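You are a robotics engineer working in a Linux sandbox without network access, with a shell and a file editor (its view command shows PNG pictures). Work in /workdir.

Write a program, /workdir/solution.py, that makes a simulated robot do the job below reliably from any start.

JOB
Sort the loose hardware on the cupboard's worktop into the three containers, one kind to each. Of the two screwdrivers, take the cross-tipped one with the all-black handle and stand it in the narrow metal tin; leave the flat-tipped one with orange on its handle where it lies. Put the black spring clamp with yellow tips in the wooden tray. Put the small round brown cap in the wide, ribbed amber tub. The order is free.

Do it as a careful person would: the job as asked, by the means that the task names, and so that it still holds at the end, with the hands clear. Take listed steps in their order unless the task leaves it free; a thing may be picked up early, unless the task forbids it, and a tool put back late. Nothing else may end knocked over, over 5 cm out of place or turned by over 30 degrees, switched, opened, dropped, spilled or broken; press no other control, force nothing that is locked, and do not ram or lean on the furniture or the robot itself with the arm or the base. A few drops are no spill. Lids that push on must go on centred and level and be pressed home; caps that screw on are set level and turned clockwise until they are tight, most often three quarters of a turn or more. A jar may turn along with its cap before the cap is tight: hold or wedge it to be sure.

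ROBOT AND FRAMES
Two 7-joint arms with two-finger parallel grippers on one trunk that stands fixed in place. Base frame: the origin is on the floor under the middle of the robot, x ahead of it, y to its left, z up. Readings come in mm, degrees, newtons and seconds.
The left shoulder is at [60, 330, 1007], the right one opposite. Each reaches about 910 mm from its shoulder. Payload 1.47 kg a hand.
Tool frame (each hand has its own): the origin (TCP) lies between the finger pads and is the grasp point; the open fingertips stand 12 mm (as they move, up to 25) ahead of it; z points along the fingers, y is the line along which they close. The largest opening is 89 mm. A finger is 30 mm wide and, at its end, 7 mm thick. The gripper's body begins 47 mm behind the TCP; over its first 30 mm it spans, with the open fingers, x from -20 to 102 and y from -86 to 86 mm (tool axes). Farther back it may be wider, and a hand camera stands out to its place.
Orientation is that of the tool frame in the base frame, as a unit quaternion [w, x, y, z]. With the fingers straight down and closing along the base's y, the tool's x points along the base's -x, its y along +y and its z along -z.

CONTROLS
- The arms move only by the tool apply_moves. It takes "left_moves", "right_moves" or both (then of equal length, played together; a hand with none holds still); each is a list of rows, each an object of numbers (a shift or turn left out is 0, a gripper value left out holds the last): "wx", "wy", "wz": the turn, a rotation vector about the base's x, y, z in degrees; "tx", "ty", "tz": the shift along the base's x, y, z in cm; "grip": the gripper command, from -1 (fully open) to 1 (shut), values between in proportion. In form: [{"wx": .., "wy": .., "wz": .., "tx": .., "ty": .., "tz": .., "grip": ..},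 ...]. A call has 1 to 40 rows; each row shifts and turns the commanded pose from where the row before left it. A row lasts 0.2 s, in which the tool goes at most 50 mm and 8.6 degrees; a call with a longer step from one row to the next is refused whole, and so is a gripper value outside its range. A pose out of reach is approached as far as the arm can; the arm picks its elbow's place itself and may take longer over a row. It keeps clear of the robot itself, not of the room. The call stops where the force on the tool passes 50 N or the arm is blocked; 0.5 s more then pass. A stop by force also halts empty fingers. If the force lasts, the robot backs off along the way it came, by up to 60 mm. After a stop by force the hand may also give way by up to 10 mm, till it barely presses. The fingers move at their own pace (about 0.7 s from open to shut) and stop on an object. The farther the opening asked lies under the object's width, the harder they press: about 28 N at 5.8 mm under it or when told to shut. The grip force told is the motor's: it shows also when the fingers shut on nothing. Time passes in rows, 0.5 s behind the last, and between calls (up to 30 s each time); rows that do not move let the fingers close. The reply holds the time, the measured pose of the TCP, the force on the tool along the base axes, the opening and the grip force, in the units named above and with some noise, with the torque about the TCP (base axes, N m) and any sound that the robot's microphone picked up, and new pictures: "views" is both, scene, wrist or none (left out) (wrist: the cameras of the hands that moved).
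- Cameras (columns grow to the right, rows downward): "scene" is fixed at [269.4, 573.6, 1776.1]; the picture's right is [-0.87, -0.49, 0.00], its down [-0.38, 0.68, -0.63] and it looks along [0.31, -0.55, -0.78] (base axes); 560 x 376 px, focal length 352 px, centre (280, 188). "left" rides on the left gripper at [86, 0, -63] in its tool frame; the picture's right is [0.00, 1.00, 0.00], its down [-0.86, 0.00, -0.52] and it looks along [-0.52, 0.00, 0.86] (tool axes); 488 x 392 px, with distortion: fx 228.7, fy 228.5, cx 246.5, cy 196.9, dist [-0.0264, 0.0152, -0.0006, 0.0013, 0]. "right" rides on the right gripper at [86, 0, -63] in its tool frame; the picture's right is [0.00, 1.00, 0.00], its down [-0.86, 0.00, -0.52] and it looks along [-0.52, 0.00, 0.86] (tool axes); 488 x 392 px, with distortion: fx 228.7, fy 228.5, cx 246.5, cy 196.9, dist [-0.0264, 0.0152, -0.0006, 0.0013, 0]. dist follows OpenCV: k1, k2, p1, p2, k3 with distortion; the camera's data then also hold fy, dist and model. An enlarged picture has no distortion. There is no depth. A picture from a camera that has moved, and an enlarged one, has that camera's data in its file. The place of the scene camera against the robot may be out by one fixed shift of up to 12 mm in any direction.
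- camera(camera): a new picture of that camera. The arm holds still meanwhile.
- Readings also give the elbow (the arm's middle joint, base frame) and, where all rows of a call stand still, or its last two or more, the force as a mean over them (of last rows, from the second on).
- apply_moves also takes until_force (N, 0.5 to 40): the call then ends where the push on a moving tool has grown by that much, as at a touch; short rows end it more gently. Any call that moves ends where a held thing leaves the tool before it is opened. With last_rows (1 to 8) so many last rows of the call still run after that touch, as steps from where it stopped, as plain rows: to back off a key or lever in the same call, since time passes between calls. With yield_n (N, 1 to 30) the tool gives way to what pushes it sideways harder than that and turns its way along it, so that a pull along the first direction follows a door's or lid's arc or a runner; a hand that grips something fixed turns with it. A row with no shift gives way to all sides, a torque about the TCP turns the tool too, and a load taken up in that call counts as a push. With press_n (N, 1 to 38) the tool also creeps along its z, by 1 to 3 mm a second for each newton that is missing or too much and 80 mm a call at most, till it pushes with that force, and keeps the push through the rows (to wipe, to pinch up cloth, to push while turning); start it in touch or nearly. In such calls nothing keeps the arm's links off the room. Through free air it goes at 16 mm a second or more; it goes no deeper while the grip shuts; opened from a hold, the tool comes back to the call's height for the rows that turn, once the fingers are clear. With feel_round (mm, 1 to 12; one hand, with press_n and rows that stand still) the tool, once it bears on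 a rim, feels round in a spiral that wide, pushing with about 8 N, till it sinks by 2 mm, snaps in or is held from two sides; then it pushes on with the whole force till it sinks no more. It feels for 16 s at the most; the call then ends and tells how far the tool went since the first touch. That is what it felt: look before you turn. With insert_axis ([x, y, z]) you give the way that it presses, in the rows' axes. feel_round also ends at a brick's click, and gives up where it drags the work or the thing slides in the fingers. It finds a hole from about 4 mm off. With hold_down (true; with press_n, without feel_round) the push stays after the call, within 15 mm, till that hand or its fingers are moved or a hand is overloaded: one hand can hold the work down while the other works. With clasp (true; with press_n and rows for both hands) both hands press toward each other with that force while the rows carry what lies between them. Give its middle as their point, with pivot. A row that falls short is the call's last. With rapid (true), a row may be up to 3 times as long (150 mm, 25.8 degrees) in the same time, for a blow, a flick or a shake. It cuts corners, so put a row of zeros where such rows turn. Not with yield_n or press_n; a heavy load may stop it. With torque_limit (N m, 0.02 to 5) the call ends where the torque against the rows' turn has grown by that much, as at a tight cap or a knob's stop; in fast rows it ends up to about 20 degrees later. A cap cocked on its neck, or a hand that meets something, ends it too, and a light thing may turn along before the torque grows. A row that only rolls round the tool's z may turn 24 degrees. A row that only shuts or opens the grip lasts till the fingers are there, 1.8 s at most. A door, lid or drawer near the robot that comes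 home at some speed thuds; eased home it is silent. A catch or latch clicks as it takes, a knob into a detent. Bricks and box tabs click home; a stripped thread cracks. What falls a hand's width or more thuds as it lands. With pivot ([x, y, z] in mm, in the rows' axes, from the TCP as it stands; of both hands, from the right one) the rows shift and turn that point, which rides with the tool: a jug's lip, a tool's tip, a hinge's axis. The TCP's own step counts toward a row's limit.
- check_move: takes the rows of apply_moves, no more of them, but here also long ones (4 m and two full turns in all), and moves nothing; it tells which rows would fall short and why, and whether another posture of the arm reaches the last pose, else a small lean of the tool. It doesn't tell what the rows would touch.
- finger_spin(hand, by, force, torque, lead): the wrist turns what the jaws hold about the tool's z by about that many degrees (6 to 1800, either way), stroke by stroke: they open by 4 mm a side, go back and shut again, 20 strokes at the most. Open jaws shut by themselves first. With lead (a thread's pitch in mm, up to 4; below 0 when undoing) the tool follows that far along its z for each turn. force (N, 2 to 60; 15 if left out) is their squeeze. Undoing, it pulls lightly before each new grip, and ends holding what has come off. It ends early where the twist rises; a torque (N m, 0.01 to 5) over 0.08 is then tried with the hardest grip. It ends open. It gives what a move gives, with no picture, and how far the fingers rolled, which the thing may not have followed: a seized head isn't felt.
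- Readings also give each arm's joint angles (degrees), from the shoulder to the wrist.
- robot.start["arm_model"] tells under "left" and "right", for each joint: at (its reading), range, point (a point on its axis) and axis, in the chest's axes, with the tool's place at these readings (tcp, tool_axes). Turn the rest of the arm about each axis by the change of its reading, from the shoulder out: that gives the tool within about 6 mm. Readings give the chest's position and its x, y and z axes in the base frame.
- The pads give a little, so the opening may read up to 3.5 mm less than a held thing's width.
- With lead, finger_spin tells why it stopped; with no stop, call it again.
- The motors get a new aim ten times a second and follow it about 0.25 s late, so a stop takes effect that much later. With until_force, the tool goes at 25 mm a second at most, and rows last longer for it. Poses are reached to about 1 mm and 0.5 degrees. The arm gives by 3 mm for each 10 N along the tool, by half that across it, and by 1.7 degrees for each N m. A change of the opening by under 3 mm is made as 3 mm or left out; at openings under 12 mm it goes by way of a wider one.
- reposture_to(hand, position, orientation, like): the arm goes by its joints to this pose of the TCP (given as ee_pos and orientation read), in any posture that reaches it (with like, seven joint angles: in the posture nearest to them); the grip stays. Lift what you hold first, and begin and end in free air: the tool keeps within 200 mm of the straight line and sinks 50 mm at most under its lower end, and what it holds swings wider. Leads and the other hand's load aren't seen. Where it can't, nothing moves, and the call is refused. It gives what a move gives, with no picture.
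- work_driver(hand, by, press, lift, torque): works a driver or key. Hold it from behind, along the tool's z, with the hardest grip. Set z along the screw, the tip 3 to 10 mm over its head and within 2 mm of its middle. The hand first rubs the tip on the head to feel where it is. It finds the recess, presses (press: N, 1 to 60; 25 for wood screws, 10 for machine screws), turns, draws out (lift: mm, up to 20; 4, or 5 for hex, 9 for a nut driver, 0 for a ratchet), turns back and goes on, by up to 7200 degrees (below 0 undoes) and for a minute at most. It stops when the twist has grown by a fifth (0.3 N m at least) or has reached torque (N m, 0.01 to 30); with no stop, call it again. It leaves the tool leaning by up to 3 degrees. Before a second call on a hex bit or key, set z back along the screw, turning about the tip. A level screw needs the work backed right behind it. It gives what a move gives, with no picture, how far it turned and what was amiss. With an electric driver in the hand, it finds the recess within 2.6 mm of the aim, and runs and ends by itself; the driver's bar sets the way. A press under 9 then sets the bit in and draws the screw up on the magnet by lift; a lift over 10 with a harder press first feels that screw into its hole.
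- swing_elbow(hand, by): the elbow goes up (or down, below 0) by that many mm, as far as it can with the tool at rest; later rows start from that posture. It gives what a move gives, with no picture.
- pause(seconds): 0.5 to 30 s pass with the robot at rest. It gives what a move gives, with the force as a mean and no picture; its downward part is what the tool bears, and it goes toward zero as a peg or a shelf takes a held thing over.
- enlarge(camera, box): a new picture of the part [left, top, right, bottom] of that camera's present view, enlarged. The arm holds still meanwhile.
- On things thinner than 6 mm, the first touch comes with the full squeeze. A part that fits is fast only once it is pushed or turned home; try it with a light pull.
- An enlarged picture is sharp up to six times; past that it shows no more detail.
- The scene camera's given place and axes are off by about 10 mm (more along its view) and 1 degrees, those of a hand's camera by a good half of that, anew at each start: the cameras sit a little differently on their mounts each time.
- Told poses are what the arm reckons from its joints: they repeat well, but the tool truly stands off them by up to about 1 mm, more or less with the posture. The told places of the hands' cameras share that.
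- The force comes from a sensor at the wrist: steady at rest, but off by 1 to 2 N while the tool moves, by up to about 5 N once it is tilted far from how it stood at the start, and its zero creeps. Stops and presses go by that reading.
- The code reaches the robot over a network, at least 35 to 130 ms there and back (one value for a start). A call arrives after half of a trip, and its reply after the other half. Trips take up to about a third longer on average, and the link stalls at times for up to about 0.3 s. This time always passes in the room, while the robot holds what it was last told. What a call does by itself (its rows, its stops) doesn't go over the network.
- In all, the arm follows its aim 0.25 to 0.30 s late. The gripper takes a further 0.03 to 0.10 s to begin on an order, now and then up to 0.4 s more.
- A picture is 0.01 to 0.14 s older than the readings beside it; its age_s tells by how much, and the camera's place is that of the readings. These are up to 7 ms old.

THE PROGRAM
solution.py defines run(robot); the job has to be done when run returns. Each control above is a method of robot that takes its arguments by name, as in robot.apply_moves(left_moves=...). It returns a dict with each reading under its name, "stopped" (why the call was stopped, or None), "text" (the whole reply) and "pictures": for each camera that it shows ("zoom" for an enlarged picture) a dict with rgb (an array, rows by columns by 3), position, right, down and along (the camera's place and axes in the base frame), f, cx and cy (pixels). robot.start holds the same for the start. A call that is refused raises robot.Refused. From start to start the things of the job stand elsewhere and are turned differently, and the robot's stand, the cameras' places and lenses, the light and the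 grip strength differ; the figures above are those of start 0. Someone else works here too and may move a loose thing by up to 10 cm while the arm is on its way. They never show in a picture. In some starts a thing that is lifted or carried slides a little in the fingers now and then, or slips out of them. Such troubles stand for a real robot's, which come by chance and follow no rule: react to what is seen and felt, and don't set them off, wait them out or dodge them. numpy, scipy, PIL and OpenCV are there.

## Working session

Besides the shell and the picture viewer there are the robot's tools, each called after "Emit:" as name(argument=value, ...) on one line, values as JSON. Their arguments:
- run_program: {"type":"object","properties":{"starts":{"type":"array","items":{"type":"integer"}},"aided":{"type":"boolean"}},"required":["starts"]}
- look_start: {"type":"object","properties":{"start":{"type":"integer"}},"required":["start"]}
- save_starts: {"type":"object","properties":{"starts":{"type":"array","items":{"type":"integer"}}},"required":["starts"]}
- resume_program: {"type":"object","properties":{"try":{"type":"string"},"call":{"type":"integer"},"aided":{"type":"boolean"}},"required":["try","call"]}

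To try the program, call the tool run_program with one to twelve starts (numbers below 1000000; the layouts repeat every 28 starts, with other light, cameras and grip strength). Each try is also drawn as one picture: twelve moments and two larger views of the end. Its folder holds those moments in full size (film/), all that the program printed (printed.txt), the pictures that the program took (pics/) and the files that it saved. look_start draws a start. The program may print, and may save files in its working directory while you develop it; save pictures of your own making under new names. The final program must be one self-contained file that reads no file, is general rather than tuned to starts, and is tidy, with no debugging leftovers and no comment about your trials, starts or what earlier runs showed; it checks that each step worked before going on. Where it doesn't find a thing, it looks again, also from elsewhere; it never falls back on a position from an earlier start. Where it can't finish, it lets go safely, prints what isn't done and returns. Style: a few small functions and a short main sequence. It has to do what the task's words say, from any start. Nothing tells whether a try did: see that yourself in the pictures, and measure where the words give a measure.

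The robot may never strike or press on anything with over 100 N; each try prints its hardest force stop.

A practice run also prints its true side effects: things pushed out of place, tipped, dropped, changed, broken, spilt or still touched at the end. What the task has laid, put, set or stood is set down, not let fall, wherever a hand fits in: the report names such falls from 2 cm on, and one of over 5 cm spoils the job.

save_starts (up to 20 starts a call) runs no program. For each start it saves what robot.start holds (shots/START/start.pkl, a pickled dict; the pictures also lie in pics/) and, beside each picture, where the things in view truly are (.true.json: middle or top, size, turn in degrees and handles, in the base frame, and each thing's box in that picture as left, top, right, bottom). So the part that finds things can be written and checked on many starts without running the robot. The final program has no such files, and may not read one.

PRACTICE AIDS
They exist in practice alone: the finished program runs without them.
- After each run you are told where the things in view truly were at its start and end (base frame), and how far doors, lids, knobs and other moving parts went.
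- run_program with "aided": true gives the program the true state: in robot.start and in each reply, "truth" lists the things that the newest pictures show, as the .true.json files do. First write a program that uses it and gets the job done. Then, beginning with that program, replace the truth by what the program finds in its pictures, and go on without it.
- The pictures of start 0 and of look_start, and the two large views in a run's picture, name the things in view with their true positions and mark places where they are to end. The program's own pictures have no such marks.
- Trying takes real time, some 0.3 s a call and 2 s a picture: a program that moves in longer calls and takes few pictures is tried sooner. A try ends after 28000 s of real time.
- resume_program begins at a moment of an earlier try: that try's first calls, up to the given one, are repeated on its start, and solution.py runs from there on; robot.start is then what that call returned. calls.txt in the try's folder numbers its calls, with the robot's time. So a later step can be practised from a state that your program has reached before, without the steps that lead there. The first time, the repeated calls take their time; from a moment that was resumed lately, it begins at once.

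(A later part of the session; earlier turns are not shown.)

View /workdir/my/a.png

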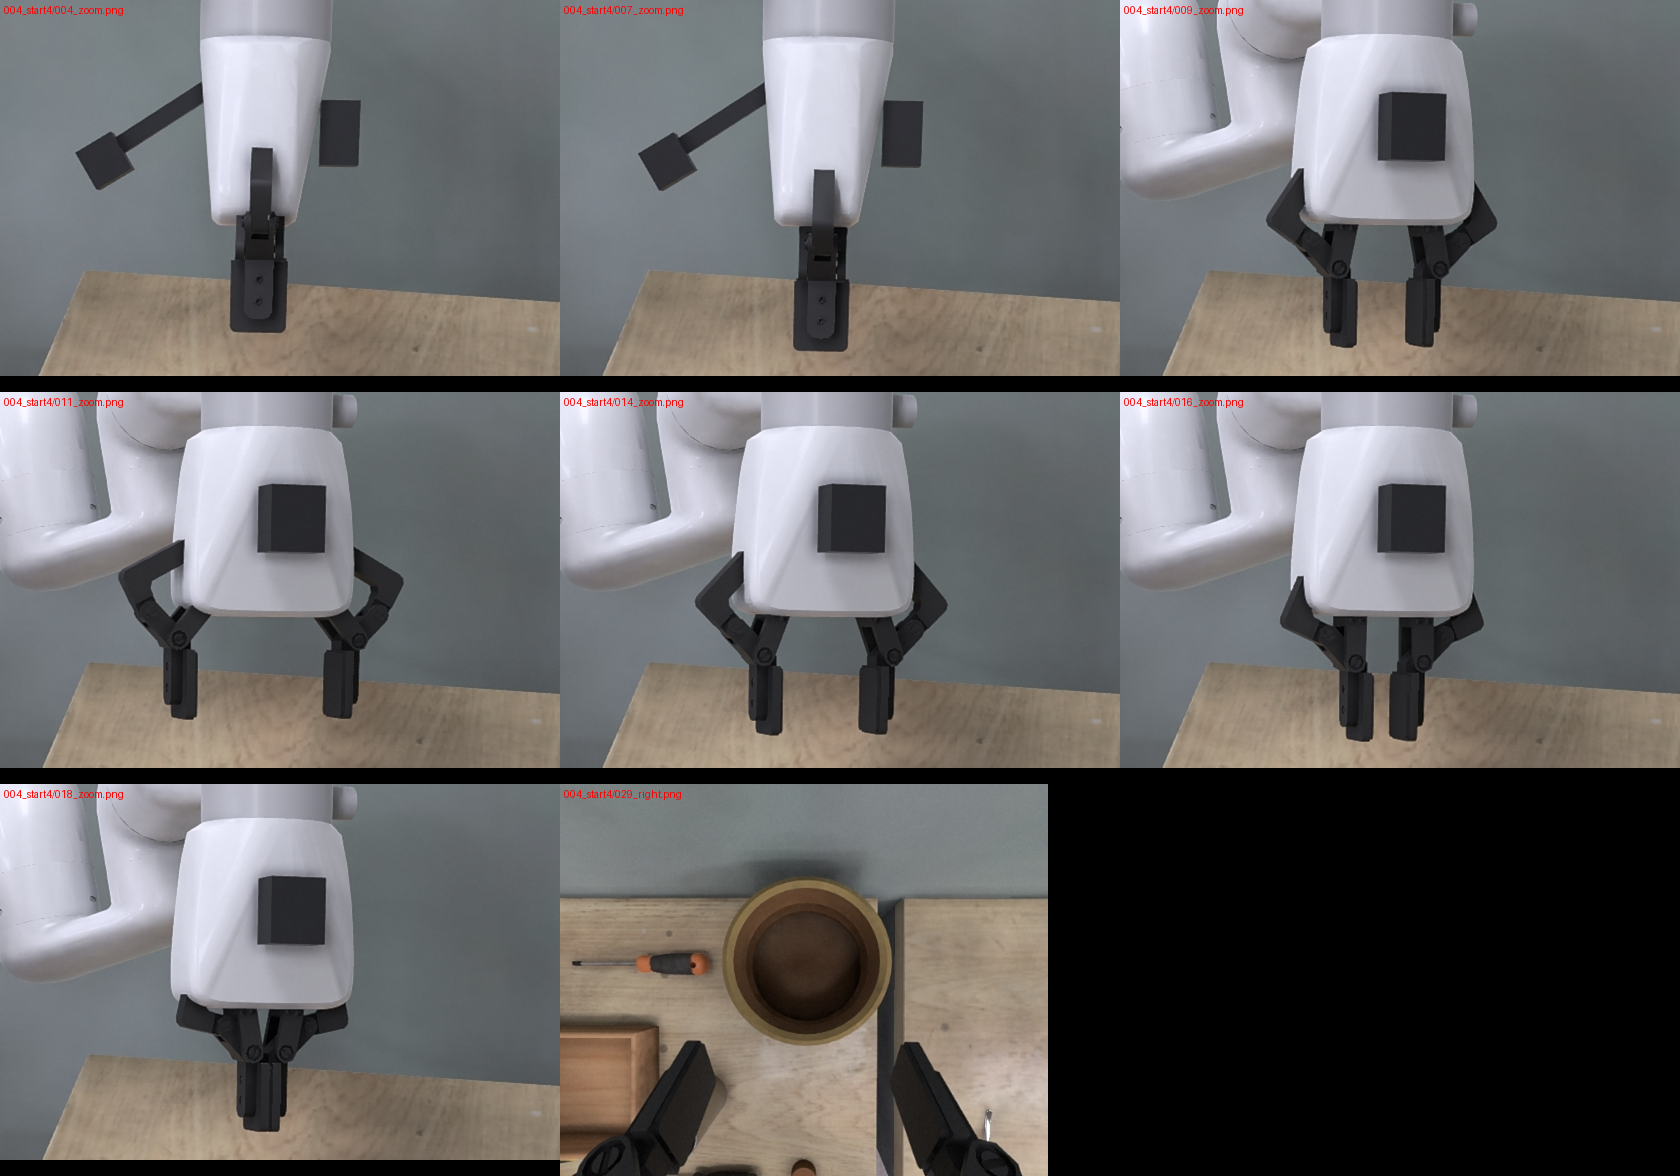

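```bash
cd /workdir; cat > my/t1.py <<'E'
import sys; sys.path.insert(0,'my')
from base import *
import cv2
for s in range(0,40,2):
    st=pickle.load(open(f'shots/{s}/start.pkl','rb'))
    o=[]
    for h in('left','right'):
        q=st[h+'_orientation'];R=Rot.from_quat([q[1],q[2],q[3],q[0]]).as_matrix();p=st['pictures'][h]
        o.append((np.round(R.T@(p['position']-st[h+'_ee_pos'])),np.round(R.T@p['along'],2),p['f'],p['rgb'].shape[:2]))
    print(s,*o[0],*o[1])
L=pickle.load(open('runs/004_start4/log.pkl','rb'))
ims=[]
for e in L[:7]:
    p=e['pic'];st=e['st'];q=st['left_orientation'];R=Rot.from_quat([q[1],q[2],q[3],q[0]]).as_matrix();P=np.array(st['left_ee_pos'])
    a=0 if 'side' in e['tag'] else 1
    u,v=np.meshgrid(np.arange(-130,130,.5),np.arange(-170,40,.5))
    X=P+u[...,None]*R[:,a]+v[...,None]*R[:,2]-p['position']
    mx=p['cx']+p['f']*(X@p['right'])/(X@p['along']);my=p['cy']+p['f']*(X@p['down'])/(X@p['along'])
    im=cv2.remap(p['rgb'],mx.astype('f4'),my.astype('f4'),cv2.INTER_CUBIC)
    for g in range(-120,130,20):
        im[:,(g+130)*2]=(255,0,0) if g==0 else im[:,(g+130)*2]*.6+np.array([0,100,0])
    for g in range(-160,40,20): im[(g+170)*2]=(255,0,0) if g==0 else im[(g+170)*2]*.6+np.array([0,100,0])
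    ims.append(im)
cv2.imwrite('my/a.png',np.vstack([np.hstack([ims[1],ims[2]]),np.hstack([ims[3],ims[4]])])[...,::-1])
E
python3 my/t1.py
```

```text
0 [ 87.  -2. -63.] [-0.52 -0.    0.86] 228.7 (392, 488) [ 86.  -0. -62.] [-0.52 -0.    0.86] 228.7 (392, 488)
2 [ 86.  -1. -63.] [-0.52  0.    0.86] 228.7 (392, 488) [ 86.   0. -62.] [-0.52 -0.    0.86] 228.7 (392, 488)
4 [ 87.   1. -63.] [-0.52  0.    0.86] 228.7 (392, 488) [ 86.   0. -62.] [-0.52 -0.    0.86] 228.7 (392, 488)
6 [ 86.  -1. -63.] [-0.52  0.    0.86] 228.7 (392, 488) [ 86.  -0. -62.] [-0.52  0.    0.86] 228.7 (392, 488)
8 [ 87.   1. -63.] [-0.52  0.    0.86] 228.7 (392, 488) [ 86.  -0. -62.] [-0.52  0.    0.86] 228.7 (392, 488)
10 [ 88.  -1. -63.] [-0.52 -0.    0.86] 228.7 (392, 488) [ 86.  -0. -62.] [-0.52  0.    0.86] 228.7 (392, 488)
12 [ 88.  -1. -63.] [-0.52 -0.    0.86] 228.7 (392, 488) [ 86.   0. -62.] [-0.52  0.    0.86] 228.7 (392, 488)
14 [ 85.  -1. -63.] [-0.52 -0.    0.86] 228.7 (392, 488) [ 86.  -0. -62.] [-0.52 -0.    0.86] 228.7 (392, 488)
16 [ 88.  -0. -63.] [-0.52 -0.    0.86] 228.7 (392, 488) [ 86.  -0. -62.] [-0.52 -0.    0.86] 228.7 (392, 488)
18 [ 88.   1. -63.] [-0.52  0.    0.86] 228.7 (392, 488) [ 86.  -0. -62.] [-0.52  0.    0.86] 228.7 (392, 488)
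20 [ 86.  -1. -63.] [-0.52  0.    0.86] 228.7 (392, 488) [ 86.   0. -62.] [-0.52 -0.    0.86] 228.7 (392, 488)
22 [ 86.  -2. -63.] [-0.52 -0.    0.86] 228.7 (392, 488) [ 86.  -0. -62.] [-0.52 -0.    0.86] 228.7 (392, 488)
24 [ 86.   1. -63.] [-0.52 -0.    0.86] 228.7 (392, 488) [ 87.   0. -62.] [-0.52  0.    0.86] 228.7 (392, 488)
26 [ 86.  -1. -63.] [-0.52 -0.    0.86] 228.7 (392, 488) [ 86.  -0. -62.] [-0.52 -0.    0.86] 228.7 (392, 488)
28 [ 86.  -1. -63.] [-0.52 -0.    0.86] 228.7 (392, 488) [ 86.  -0. -62.] [-0.52 -0.    0.86] 228.7 (392, 488)
30 [ 86.  -1. -62.] [-0.52 -0.    0.86] 228.7 (392, 488) [ 86.  -0. -62.] [-0.52 -0.    0.86] 228.7 (392, 488)
32 [ 87.  -0. -63.] [-0.52  0.    0.86] 228.7 (392, 488) [ 86.  -0. -62.] [-0.52  0.    0.86] 228.7 (392, 488)
34 [ 87.   1. -63.] [-0.52 -0.    0.86] 228.7 (392, 488) [ 86.   0. -62.] [-0.52 -0.    0.86] 228.7 (392, 488)
36 [ 88.   0. -63.] [-0.52  0.    0.86] 228.7 (392, 488) [ 86.   0. -62.] [-0.52  0.    0.86] 228.7 (392, 488)
38 [ 85.   1. -63.] [-0.52 -0.    0.86] 228.7 (392, 488) [ 86.   0. -61.] [-0.52 -0.    0.86] 228.7 (392, 488)
```

View /workdir/my/a.png

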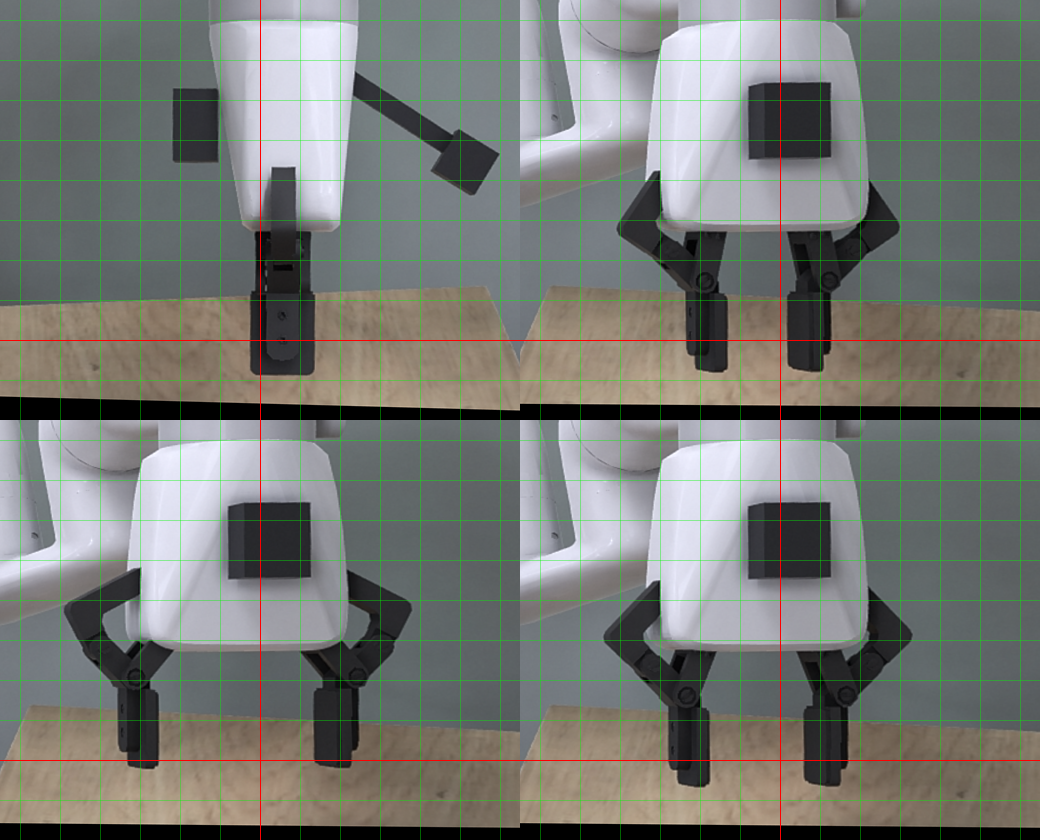

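```bash
cd /workdir; cat > my/base.py <<'E'
import numpy as np, pickle, time
from scipy.spatial.transform import Rotation as Rot
def unit(v): v=np.asarray(v,float); return v/np.linalg.norm(v)
def wrap(a): return (a+180)%360-180
def hd(a): return np.array([np.cos(np.radians(a)),np.sin(np.radians(a)),0])
def frame(yaw,tilt=0):
    return Rot.from_euler('xyz',[180,-tilt,yaw],degrees=True).as_matrix()
UP=np.array([0,0,1.])
SH={'left':np.array([60,330,1007.]),'right':np.array([60,-330,1007.])}
def az(h,p): d=np.asarray(p)-SH[h]; return np.degrees(np.arctan2(d[1],d[0]))
class Bot:
    def __init__(s,robot):
        s.r=robot; s.st={}; s.log=[]; s.truth={}; s.upd(robot.start)
    def upd(s,rep):
        s.st.update({k:v for k,v in rep.items() if k not in('pictures','truth','text')})
        for t in rep.get('truth',[]): s.truth[t['name']+('' if 'centre' in t else ' top')]=t
        return rep
    def pose(s,h):
        q=s.st[h+'_orientation']
        return np.array(s.st[h+'_ee_pos'],float),Rot.from_quat([q[1],q[2],q[3],q[0]]).as_matrix()
    def angles(s,h):
        p,R=s.pose(h); yaw=np.degrees(np.arctan2(R[0,1],-R[1,1])); tilt=np.degrees(np.arctan2(R[2,0],-R[2,2]))
        a=az(h,p); return a+wrap(yaw-a),tilt
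    def rows(s,h,p,yaw,tilt,grip=None,step=45,turn=8):
        p0,R0=s.pose(h); y0,t0=s.angles(h); p=np.asarray(p,float); a=az(h,p); yaw=a+wrap(yaw-a)
        n=int(max(1,np.ceil(np.linalg.norm(p-p0)/step),np.ceil(np.hypot(yaw-y0,tilt-t0)/turn)))
        d=(p-p0)/n/10; out=[]
        for k in range(1,n+1):
            R=frame(y0+(yaw-y0)*k/n,t0+(tilt-t0)*k/n); w=Rot.from_matrix(R@R0.T).as_rotvec(degrees=True); R0=R
            out.append(dict(tx=d[0],ty=d[1],tz=d[2],wx=w[0],wy=w[1],wz=w[2]))
            if grip is not None: out[-1]['grip']=grip
        return out
    def go(s,h,p,yaw,tilt,grip=None,step=45,turn=8,**kw):
        rows=s.rows(h,p,yaw,tilt,grip,step,turn)
        for i in range(0,len(rows),40):
            rep=s.upd(s.r.apply_moves(**{h+'_moves':rows[i:i+40]},**kw))
            if rep['stopped']: break
        p1,R1=s.pose(h)
        print('go',h,np.round(p),round(yaw),round(tilt),'err',np.round(p1-p,1),round(np.degrees(Rot.from_matrix(R1@frame(yaw,tilt).T).magnitude()),1),rep['stopped'],s.st[h+'_joint angles'],'F',s.st[h+'_force'],'w',s.st[h+'_width'],[ (k,v) for k,v in rep.items() if 'sound' in k or 'heard' in k])
        return rep
    def cam_to(s,h,c,yaw,tilt=31,**kw):
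        return s.go(h,np.array(c)-frame(yaw,tilt)@[86,0,-63],yaw,tilt,**kw)
    def grip(s,h,g):
        rep=s.upd(s.r.apply_moves(**{h+'_moves':[dict(grip=g)]}));print('grip',h,g,s.st[h+'_width'],s.st[h+'_finger_force']);return rep
    def open(s,h,w): return s.grip(h,1-2*w/89)
    def pic(s,c,tag='',box=None):
        rep=s.upd(s.r.camera(camera=c) if box is None else s.r.enlarge(camera=c,box=box))
        p=list(rep['pictures'].values())[0]
        s.log.append(dict(tag=tag,cam=c,pic=p,st=dict(s.st),truth=dict(s.truth)))
        return p
    def zoom(s,c,X,k=2,tag=''):
        if c=='scene': p=s.r.start['pictures']['scene']; uv=proj(p,X); W,H=560,376
        else:
            P,R=s.pose(c); d=R.T@(np.asarray(X)-P)-[86,0,-63]; z=d@[-.517,0,.856]; uv=np.array([246.5+228.7*d[1]/z,196.9+228.7*(d@[-.856,0,-.517])/z]); W,H=488,392
        w,h=W/k,H/k; l=np.clip(uv[0]-w/2,0,W-w); t=np.clip(uv[1]-h/2,0,H-h)
        return s.pic(c,tag,[int(l),int(t),int(l+w),int(t+h)])
    def save(s): pickle.dump(s.log,open('log.pkl','wb'))
def proj(p,X):
    d=np.asarray(X)-p['position']; return np.stack([p['cx']+p['f']*(d@p['right'])/(d@p['along']),p['cy']+p['f']*(d@p['down'])/(d@p['along'])],-1)
FULL=[0,0,488,392]
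E
cat my/base.py > solution.py; cat >> solution.py <<'E'
def run(robot):
    b=Bot(robot)
    for h,sg in(('left',1),('right',-1)):
        b.cam_to(h,[470,sg*220,1290],0); b.pic(h,'near',FULL)
    T=lambda n:np.array(b.truth[n].get('centre',b.truth[n].get('top')),float)
    b.cam_to('right',[350,-380,1300],0)
    h='left'
    b.cam_to(h,[670,170,1290],0); b.pic(h,'far',FULL)
    b.cam_to(h,[600,170,1200],-70); b.pic(h,'cal',FULL)
    b.cam_to(h,[600,170,1200],60,10); b.pic(h,'cal',FULL)
    c=T('wooden tray top'); b.cam_to(h,[c[0]-40,c[1],1120],0); b.pic(h,'tray',FULL); b.pic(h,'rawtray')
    c=T('spring clamp'); b.cam_to(h,[c[0]-40,c[1],1100],0); b.pic(h,'clamp',FULL); b.zoom(h,c,2,'clampz')
    b.cam_to(h,[350,380,1300],0)
    h='right'
    b.cam_to(h,[670,-170,1290],0); b.pic(h,'far',FULL)
    b.cam_to(h,[600,-170,1200],70); b.pic(h,'cal',FULL)
    b.cam_to(h,[600,-170,1200],-60,10); b.pic(h,'cal',FULL)
    c=T('wax tub top'); b.cam_to(h,[c[0]-20,c[1],1200],0); b.pic(h,'tub',FULL); b.zoom(h,c+[0,0,100],2,'tubz')
    c=T('swab tin top'); b.cam_to(h,[c[0]-40,c[1],1150],0); b.pic(h,'tin',FULL); b.zoom(h,c+[0,0,100],3,'tinz')
    c=T('lid'); b.cam_to(h,[c[0]-30,c[1],1100],0); b.pic(h,'cap',FULL)
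    c=T('cross screwdriver'); b.cam_to(h,[c[0]-40,c[1],1100],0); b.pic(h,'driver',FULL); b.zoom(h,c,2,'driverz')
    b.save()
E
```

```text
(no output)
```

Emit:
run_program(starts=[0,1,2,3,4,5,6,7,8,9,10,11], aided=true)

```text
start 0: the program ran to its end; ended at 48 s after 35 calls; force stops 0; side effects: none; picture: runs/005_start0/film.png
truly, at the start (base frame, mm): cross screwdriver middle [529.0, -65.0, 865.0], turned 90.0 degrees; swab tin top [690.0, -90.0, 853.0], turned 90.0 degrees; spring clamp middle [516.0, 336.0, 863.0], turned 85.0 degrees; wooden tray top [710.0, 90.0, 858.0], turned 88.0 degrees; lid middle [570.0, -240.0, 858.0], turned 90.0 degrees
truly, at the end (base frame, mm): cross screwdriver middle [529.0, -65.0, 865.0], turned 90.0 degrees; swab tin top [690.0, -90.0, 853.0], turned 90.0 degrees; spring clamp middle [516.0, 336.0, 863.0], turned 85.0 degrees; wooden tray top [710.0, 90.0, 858.0], turned 88.0 degrees; lid middle [570.0, -240.0, 858.0], turned 90.0 degrees; swab tin middle [690.0, -90.0, 900.0], turned 90.0 degrees; wooden tray middle [710.0, 90.0, 875.0], turned 90.0 degrees; amber glue tub middle [819.0, -264.0, 907.0], turned 98.0 degrees
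go left [ 429.  220. 1192.] 0 31 err [ 1.8 -0.9 -1.6] 0.2 None [14.1, -38.0, 5.6, 124.9, -7.3, 63.7, 21.1] F [0.0, 0.6, 0.2] w 88.9 []
go right [ 429. -220. 1192.] 0 31 err [0.3 0.6 0.3] 0.2 None [12.5, -38.2, 6.6, 124.7, -5.9, 64.0, 20.0] F [2.1, 0.4, 0.0] w 88.9 []
go right [ 309. -380. 1202.] 0 31 err [-0.3  0.1 -0.9] 0.3 None [11.5, -64.7, -10.5, 133.0, -11.6, 80.1, 2.9] F [1.6, 0.8, -0.1] w 88.9 []
go left [ 629.  170. 1192.] 0 31 err [-0.4  1.5  0.5] 0.2 None [11.4, 1.0, 7.5, 90.6, -11.4, 59.2, 22.1] F [-0.1, -0.1, 0.1] w 88.9 []
go left [ 586.  209. 1102.] -70 31 err [ 0.5 -1.5 -0.9] 0.5 None [6.4, 1.1, -4.4, 100.8, 30.7, 68.7, -76.5] F [-0.4, 0.3, 0.2] w 88.9 []
go left [ 563.  106. 1123.] 60 10 err [-0.3 -0.3 -0.1] 0.1 None [18.9, 16.7, 12.5, 71.1, -13.7, 92.7, 90.3] F [-0.1, -0.1, 0.1] w 88.9 []
go left [ 629.   90. 1022.] 0 31 err [-0.5 -0.5  0.4] 0.4 None [12.3, 8.6, 14.4, 108.4, -25.7, 37.2, 42.8] F [0.0, 0.2, 0.0] w 88.9 []
go left [ 435.  336. 1002.] 0 31 err [ 0.6 -0.8 -0.4] 0.3 None [8.1, -42.5, -9.5, 158.7, -10.6, 32.8, 6.5] F [0.0, -0.1, 0.2] w 88.9 []
go left [ 309.  380. 1202.] 0 31 err [0.3 0.  0.5] 0.4 None [6.9, -63.6, -8.9, 132.7, -8.8, 79.6, 0.2] F [-0.3, 0.0, 0.3] w 88.9 []
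go right [ 629. -170. 1192.] 0 31 err [ 0.4  0.4 -1. ] 0.3 None [14.7, 1.2, 4.4, 90.6, -11.6, 59.0, 22.4] F [1.7, 0.6, 0.0] w 88.9 []
go right [ 586. -209. 1102.] 70 31 err [ 0.6 -1.   1.1] 0.3 None [9.5, 1.0, -7.9, 100.7, 31.1, 69.1, -77.1] F [-1.6, 1.0, 0.7] w 88.9 []
go right [ 563. -106. 1123.] -60 10 err [-1.   0.1  0.5] 0.3 None [21.1, 16.7, 9.8, 70.7, -12.9, 93.1, 89.9] F [0.9, -0.3, -0.1] w 88.9 []
go right [ 758. -264. 1102.] 0 31 err [ 0.3  0.2 -0.1] 0.3 None [-2.4, 22.5, 11.2, 77.8, -9.8, 49.6, 10.9] F [2.0, 0.5, 0.1] w 88.9 []
go right [ 609.  -90. 1052.] 0 31 err [ 0.6 -0.7  0.3] 0.2 None [11.9, 4.1, 15.7, 108.9, -22.5, 41.3, 40.8] F [1.8, 0.6, 0.1] w 88.9 []
go right [ 499. -240. 1002.] 0 31 err [-1.2  0.2 -1.1] 0.3 None [9.3, -24.4, 3.9, 147.0, -10.9, 27.4, 21.4] F [1.5, 0.1, -0.1] w 88.9 []
go right [ 448.  -65. 1002.] 0 31 err [-0.   0.3  0.9] 0.5 None [11.1, -18.4, 28.1, 137.4, -19.2, 36.2, 53.2] F [1.7, 0.6, 0.3] w 88.9 []

start 1: the program ran to its end; ended at 51 s after 35 calls; force stops 0; side effects: none; picture: runs/005_start1/film.png
truly, at the start (base frame, mm): cross screwdriver middle [558.0, 53.0, 865.0], turned -68.0 degrees; swab tin top [716.0, 0.0, 853.0], turned 90.0 degrees; spring clamp middle [503.0, 362.0, 863.0], turned -105.0 degrees; wooden tray top [736.0, 180.0, 858.0], turned 88.0 degrees; lid middle [596.0, -150.0, 858.0], turned 90.0 degrees; swab tin middle [716.0, 0.0, 900.0], turned 90.0 degrees
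truly, at the end (base frame, mm): cross screwdriver middle [558.0, 53.0, 865.0], turned -68.0 degrees; swab tin top [716.0, 0.0, 853.0], turned 90.0 degrees; spring clamp middle [503.0, 362.0, 863.0], turned -105.0 degrees; wooden tray top [736.0, 180.0, 858.0], turned 88.0 degrees; lid middle [596.0, -150.0, 858.0], turned 90.0 degrees; swab tin middle [716.0, 0.0, 900.0], turned 90.0 degrees; wooden tray middle [736.0, 180.0, 875.0], turned 90.0 degrees; amber glue tub middle [756.0, -227.0, 907.0], turned -4.0 degrees
go left [ 429.  220. 1192.] 0 31 err [0.2 0.4 0.1] 0.3 None [13.4, -38.1, 6.0, 124.5, -6.9, 64.3, 20.7] F [0.1, 0.2, -0.1] w 88.8 []
go right [ 429. -220. 1192.] 0 31 err [0.7 0.9 0.4] 0.2 None [4.3, -38.9, 11.8, 124.5, -0.8, 63.8, 15.8] F [0.0, 0.0, -0.5] w 88.8 []
go right [ 309. -380. 1202.] 0 31 err [ 0.2 -0.1 -1. ] 0.2 None [3.3, -63.7, -8.1, 133.4, -6.0, 78.7, -2.9] F [-0.5, 0.0, 0.2] w 88.8 []
go left [ 629.  170. 1192.] 0 31 err [-0.1  0.9  1. ] 0.4 None [10.8, 1.1, 8.0, 90.3, -11.0, 59.4, 22.1] F [0.3, 0.3, -0.2] w 88.8 []
go left [ 586.  209. 1102.] -70 31 err [ 0.6 -1.6 -1.2] 0.5 None [6.2, 0.9, -4.3, 101.3, 31.6, 68.2, -77.5] F [-0.1, 0.1, 0.2] w 88.8 []
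go left [ 563.  106. 1123.] 60 10 err [ 0.1  1.2 -0. ] 0.2 None [18.5, 16.8, 12.9, 70.9, -13.9, 92.9, 90.1] F [0.4, 0.0, 0.3] w 88.8 []
go left [ 655.  180. 1022.] 0 31 err [-1.  -0.3 -0.8] 0.2 None [5.0, 7.0, 11.3, 111.3, -17.6, 33.2, 28.2] F [0.1, 0.2, 0.1] w 88.8 []
go left [ 422.  362. 1002.] 0 31 err [1.6 0.5 1. ] 0.2 None [1.0, -45.2, -7.4, 160.1, -4.3, 34.2, -2.7] F [0.1, -0.2, -0.1] w 88.8 []
go left [ 309.  380. 1202.] 0 31 err [-0.4 -0.3 -0.7] 0.2 None [0.6, -63.2, -7.1, 133.2, -4.3, 78.9, -4.5] F [0.1, -0.1, -0.3] w 88.8 []
go right [ 629. -170. 1192.] 0 31 err [ 0.1 -1.1  1.1] 0.2 None [5.3, 1.1, 13.8, 90.4, -11.5, 59.2, 22.3] F [0.0, 0.0, 0.1] w 88.8 []
go right [ 586. -209. 1102.] 70 31 err [ 0.   0.7 -0.7] 0.4 None [0.7, 1.0, 1.4, 100.8, 30.4, 68.7, -76.8] F [-0.3, 0.3, -0.2] w 88.8 []
go right [ 563. -106. 1123.] -60 10 err [-0.   0.4  0.4] 0.4 None [14.9, 17.1, 18.0, 70.8, -15.5, 93.1, 91.5] F [-0.1, 0.0, -0.2] w 88.8 []
go right [ 695. -227. 1102.] 0 31 err [1.3 0.  0.6] 0.2 None [-4.2, 10.5, 16.5, 94.2, -12.4, 45.9, 17.4] F [-0.1, -0.1, -0.2] w 88.8 []
go right [ 635.   -0. 1052.] 0 31 err [ 0.5 -1.3 -0.1] 0.4 None [17.5, 18.6, 20.1, 90.1, -31.6, 50.4, 51.1] F [0.4, 0.3, 0.1] w 88.8 []
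go right [ 525. -150. 1002.] 0 31 err [-1.3  1.  -0.7] 0.4 None [9.2, -13.4, 14.4, 136.3, -17.8, 29.1, 37.7] F [-0.3, -0.3, -0.6] w 88.8 []
go right [ 477.   53. 1002.] 0 31 err [ 1.1 -1.5  0.4] 0.5 None [16.9, 4.6, 33.2, 114.4, -36.4, 46.4, 71.2] F [-0.1, 0.0, -0.1] w 88.8 []

start 2: the program ran to its end; ended at 47 s after 35 calls; force stops 0; side effects: none; picture: runs/005_start2/film.png
truly, at the start (base frame, mm): cross screwdriver middle [460.0, -65.0, 865.0], turned 153.0 degrees; swab tin top [625.0, -50.0, 853.0], turned 90.0 degrees; spring clamp middle [436.0, 229.0, 863.0], turned -69.0 degrees; wooden tray top [645.0, 130.0, 858.0], turned 88.0 degrees; lid middle [505.0, -200.0, 858.0], turned 90.0 degrees; wax tub top [787.0, -252.0, 862.0], turned -87.0 degrees; swab tin middle [625.0, -50.0, 900.0], turned 90.0 degrees; wooden tray middle [645.0, 130.0, 875.0], turned 90.0 degrees
truly, at the end (base frame, mm): cross screwdriver middle [460.0, -65.0, 865.0], turned 153.0 degrees; swab tin top [625.0, -50.0, 853.0], turned 90.0 degrees; spring clamp middle [436.0, 229.0, 863.0], turned -69.0 degrees; wooden tray top [645.0, 130.0, 858.0], turned 88.0 degrees; lid middle [505.0, -200.0, 858.0], turned 90.0 degrees; wax tub top [787.0, -252.0, 862.0], turned -87.0 degrees; swab tin middle [625.0, -50.0, 900.0], turned 90.0 degrees; wooden tray middle [645.0, 130.0, 875.0], turned 90.0 degrees
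go left [ 429.  220. 1192.] 0 31 err [-0.7  1.1 -1. ] 0.2 None [-7.0, -41.2, 18.3, 124.8, 7.5, 64.4, 8.9] F [-0.2, -0.2, -0.1] w 88.8 []
go right [ 429. -220. 1192.] 0 31 err [-1.4  0.3 -0.6] 0.2 None [10.1, -38.7, 8.1, 125.0, -4.4, 64.0, 18.8] F [-0.3, 1.0, -0.6] w 88.8 []
go right [ 309. -380. 1202.] 0 31 err [-0.8  0.1 -0.7] 0.1 None [9.0, -64.5, -9.7, 133.1, -10.1, 79.7, 1.4] F [-0.4, 1.3, -0.7] w 88.8 []
go left [ 629.  170. 1192.] 0 31 err [ 0.5 -0.5  0.2] 0.2 None [-12.7, 1.5, 32.3, 90.3, -12.1, 59.3, 22.8] F [0.1, -1.0, -0.6] w 88.8 []
go left [ 586.  209. 1102.] -70 31 err [-0.4  1.   0.4] 0.4 None [-15.7, 0.5, 17.7, 101.5, 30.8, 68.2, -77.4] F [0.4, 0.2, 0.3] w 88.8 []
go left [ 563.  106. 1123.] 60 10 err [ 0.2 -0.1 -1. ] 0.3 None [0.1, 19.5, 38.2, 70.9, -22.0, 94.4, 95.5] F [0.1, 0.1, -0.5] w 88.8 []
go left [ 564.  130. 1022.] 0 31 err [0.7 0.  0.3] 0.4 None [-10.6, -6.7, 34.4, 124.9, -16.0, 33.3, 35.6] F [0.0, -0.3, 0.1] w 88.8 []
go left [ 355.  229. 1002.] 0 31 err [-0.   0.  -0.3] 0.4 None [9.0, -60.9, 16.1, 165.6, 5.5, 44.8, 17.9] F [-0.2, 0.2, -0.1] w 88.8 []
go left [ 309.  380. 1202.] 0 31 err [-0.1  0.6  0.9] 0.4 None [2.0, -63.5, -7.6, 133.1, -5.2, 78.8, -3.9] F [-0.2, 0.1, -0.5] w 88.8 []
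go right [ 629. -170. 1192.] 0 31 err [-1.2 -0.5  1.1] 0.1 None [12.0, 1.0, 7.1, 90.5, -11.5, 59.4, 22.4] F [-0.4, 0.8, -0.6] w 88.8 []
go right [ 586. -209. 1102.] 70 31 err [ 0.6 -1.1  0.4] 0.2 None [6.9, 0.8, -5.2, 101.1, 31.2, 68.5, -77.5] F [-0.4, 0.5, -0.1] w 88.8 []
go right [ 563. -106. 1123.] -60 10 err [-0.4  1.  -2.3] 0.6 None [19.0, 16.1, 12.0, 72.2, -13.0, 91.7, 90.1] F [-0.1, -0.4, 0.4] w 88.8 []
go right [ 726. -252. 1102.] 0 31 err [ 0.8  0.3 -0. ] 0.5 None [-2.2, 15.5, 11.6, 87.8, -10.1, 46.2, 13.4] F [-0.1, 1.3, -0.1] w 88.8 []
go right [ 544.  -50. 1052.] 0 31 err [-0.  -1.5  0.5] 0.4 None [12.9, -2.8, 21.8, 115.8, -24.2, 43.4, 49.5] F [-0.7, 0.5, -0.7] w 88.8 []
go right [ 434. -200. 1002.] 0 31 err [-0.4  0.8  0.1] 0.4 None [15.4, -35.5, 7.6, 153.8, -12.1, 33.4, 30.9] F [-0.3, 1.8, -0.4] w 88.8 []
go right [ 379.  -65. 1002.] 0 31 err [ 0.7  0.3 -0.1] 0.3 None [16.8, -30.4, 29.5, 145.7, -11.6, 39.6, 53.2] F [-0.7, 0.6, -1.1] w 88.8 []

start 3: the program ran to its end; ended at 49 s after 35 calls; force stops 0; side effects: none; picture: runs/005_start3/film.png
truly, at the start (base frame, mm): cross screwdriver middle [510.0, 55.0, 865.0], turned 90.0 degrees; swab tin top [640.0, 35.0, 853.0], turned 90.0 degrees; spring clamp middle [547.0, 383.0, 863.0], turned -4.0 degrees; wooden tray top [660.0, 215.0, 858.0], turned 88.0 degrees; lid middle [520.0, -115.0, 858.0], turned 90.0 degrees; wax tub top [782.0, -232.0, 862.0], turned 134.0 degrees; swab tin middle [640.0, 35.0, 900.0], turned 90.0 degrees; wooden tray middle [660.0, 215.0, 875.0], turned 90.0 degrees
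truly, at the end (base frame, mm): cross screwdriver middle [510.0, 55.0, 865.0], turned 90.0 degrees; swab tin top [640.0, 35.0, 853.0], turned 90.0 degrees; spring clamp middle [547.0, 383.0, 863.0], turned -4.0 degrees; wooden tray top [660.0, 215.0, 858.0], turned 88.0 degrees; lid middle [520.0, -115.0, 858.0], turned 90.0 degrees; wax tub top [782.0, -232.0, 862.0], turned 134.0 degrees; swab tin middle [640.0, 35.0, 900.0], turned 90.0 degrees; wooden tray middle [660.0, 215.0, 875.0], turned 90.0 degrees; flat screwdriver middle [840.0, 135.0, 865.0], turned 90.0 degrees
go left [ 429.  220. 1192.] 0 31 err [-0.4 -1.2 -1.1] 0.2 None [14.0, -38.4, 5.8, 125.0, -7.0, 63.9, 20.8] F [0.1, 0.0, 1.1] w 88.7 []
go right [ 429. -220. 1192.] 0 31 err [ 0.3 -1.2 -1.3] 0.4 None [10.4, -38.6, 7.6, 125.1, -4.5, 63.7, 18.9] F [0.3, -0.1, 0.3] w 88.7 []
go right [ 309. -380. 1202.] 0 31 err [0.6 0.9 0.7] 0.3 None [9.4, -64.1, -9.6, 132.8, -10.4, 79.8, 1.6] F [0.0, -0.3, 0.3] w 88.7 []
go left [ 629.  170. 1192.] 0 31 err [ 0.1 -0.1 -0.5] 0.4 None [11.0, 1.3, 8.2, 90.3, -11.7, 59.4, 22.8] F [0.3, -0.1, 0.8] w 88.7 []
go left [ 586.  209. 1102.] -70 31 err [-0.9  0.1  1.6] 0.1 None [6.1, 0.7, -4.2, 101.0, 30.9, 68.9, -77.2] F [-0.6, -0.2, 0.1] w 88.7 []
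go left [ 563.  106. 1123.] 60 10 err [0.5 0.9 0.1] 0.2 None [18.4, 16.6, 13.0, 71.2, -13.7, 92.5, 90.3] F [0.1, 0.0, 0.2] w 88.7 []
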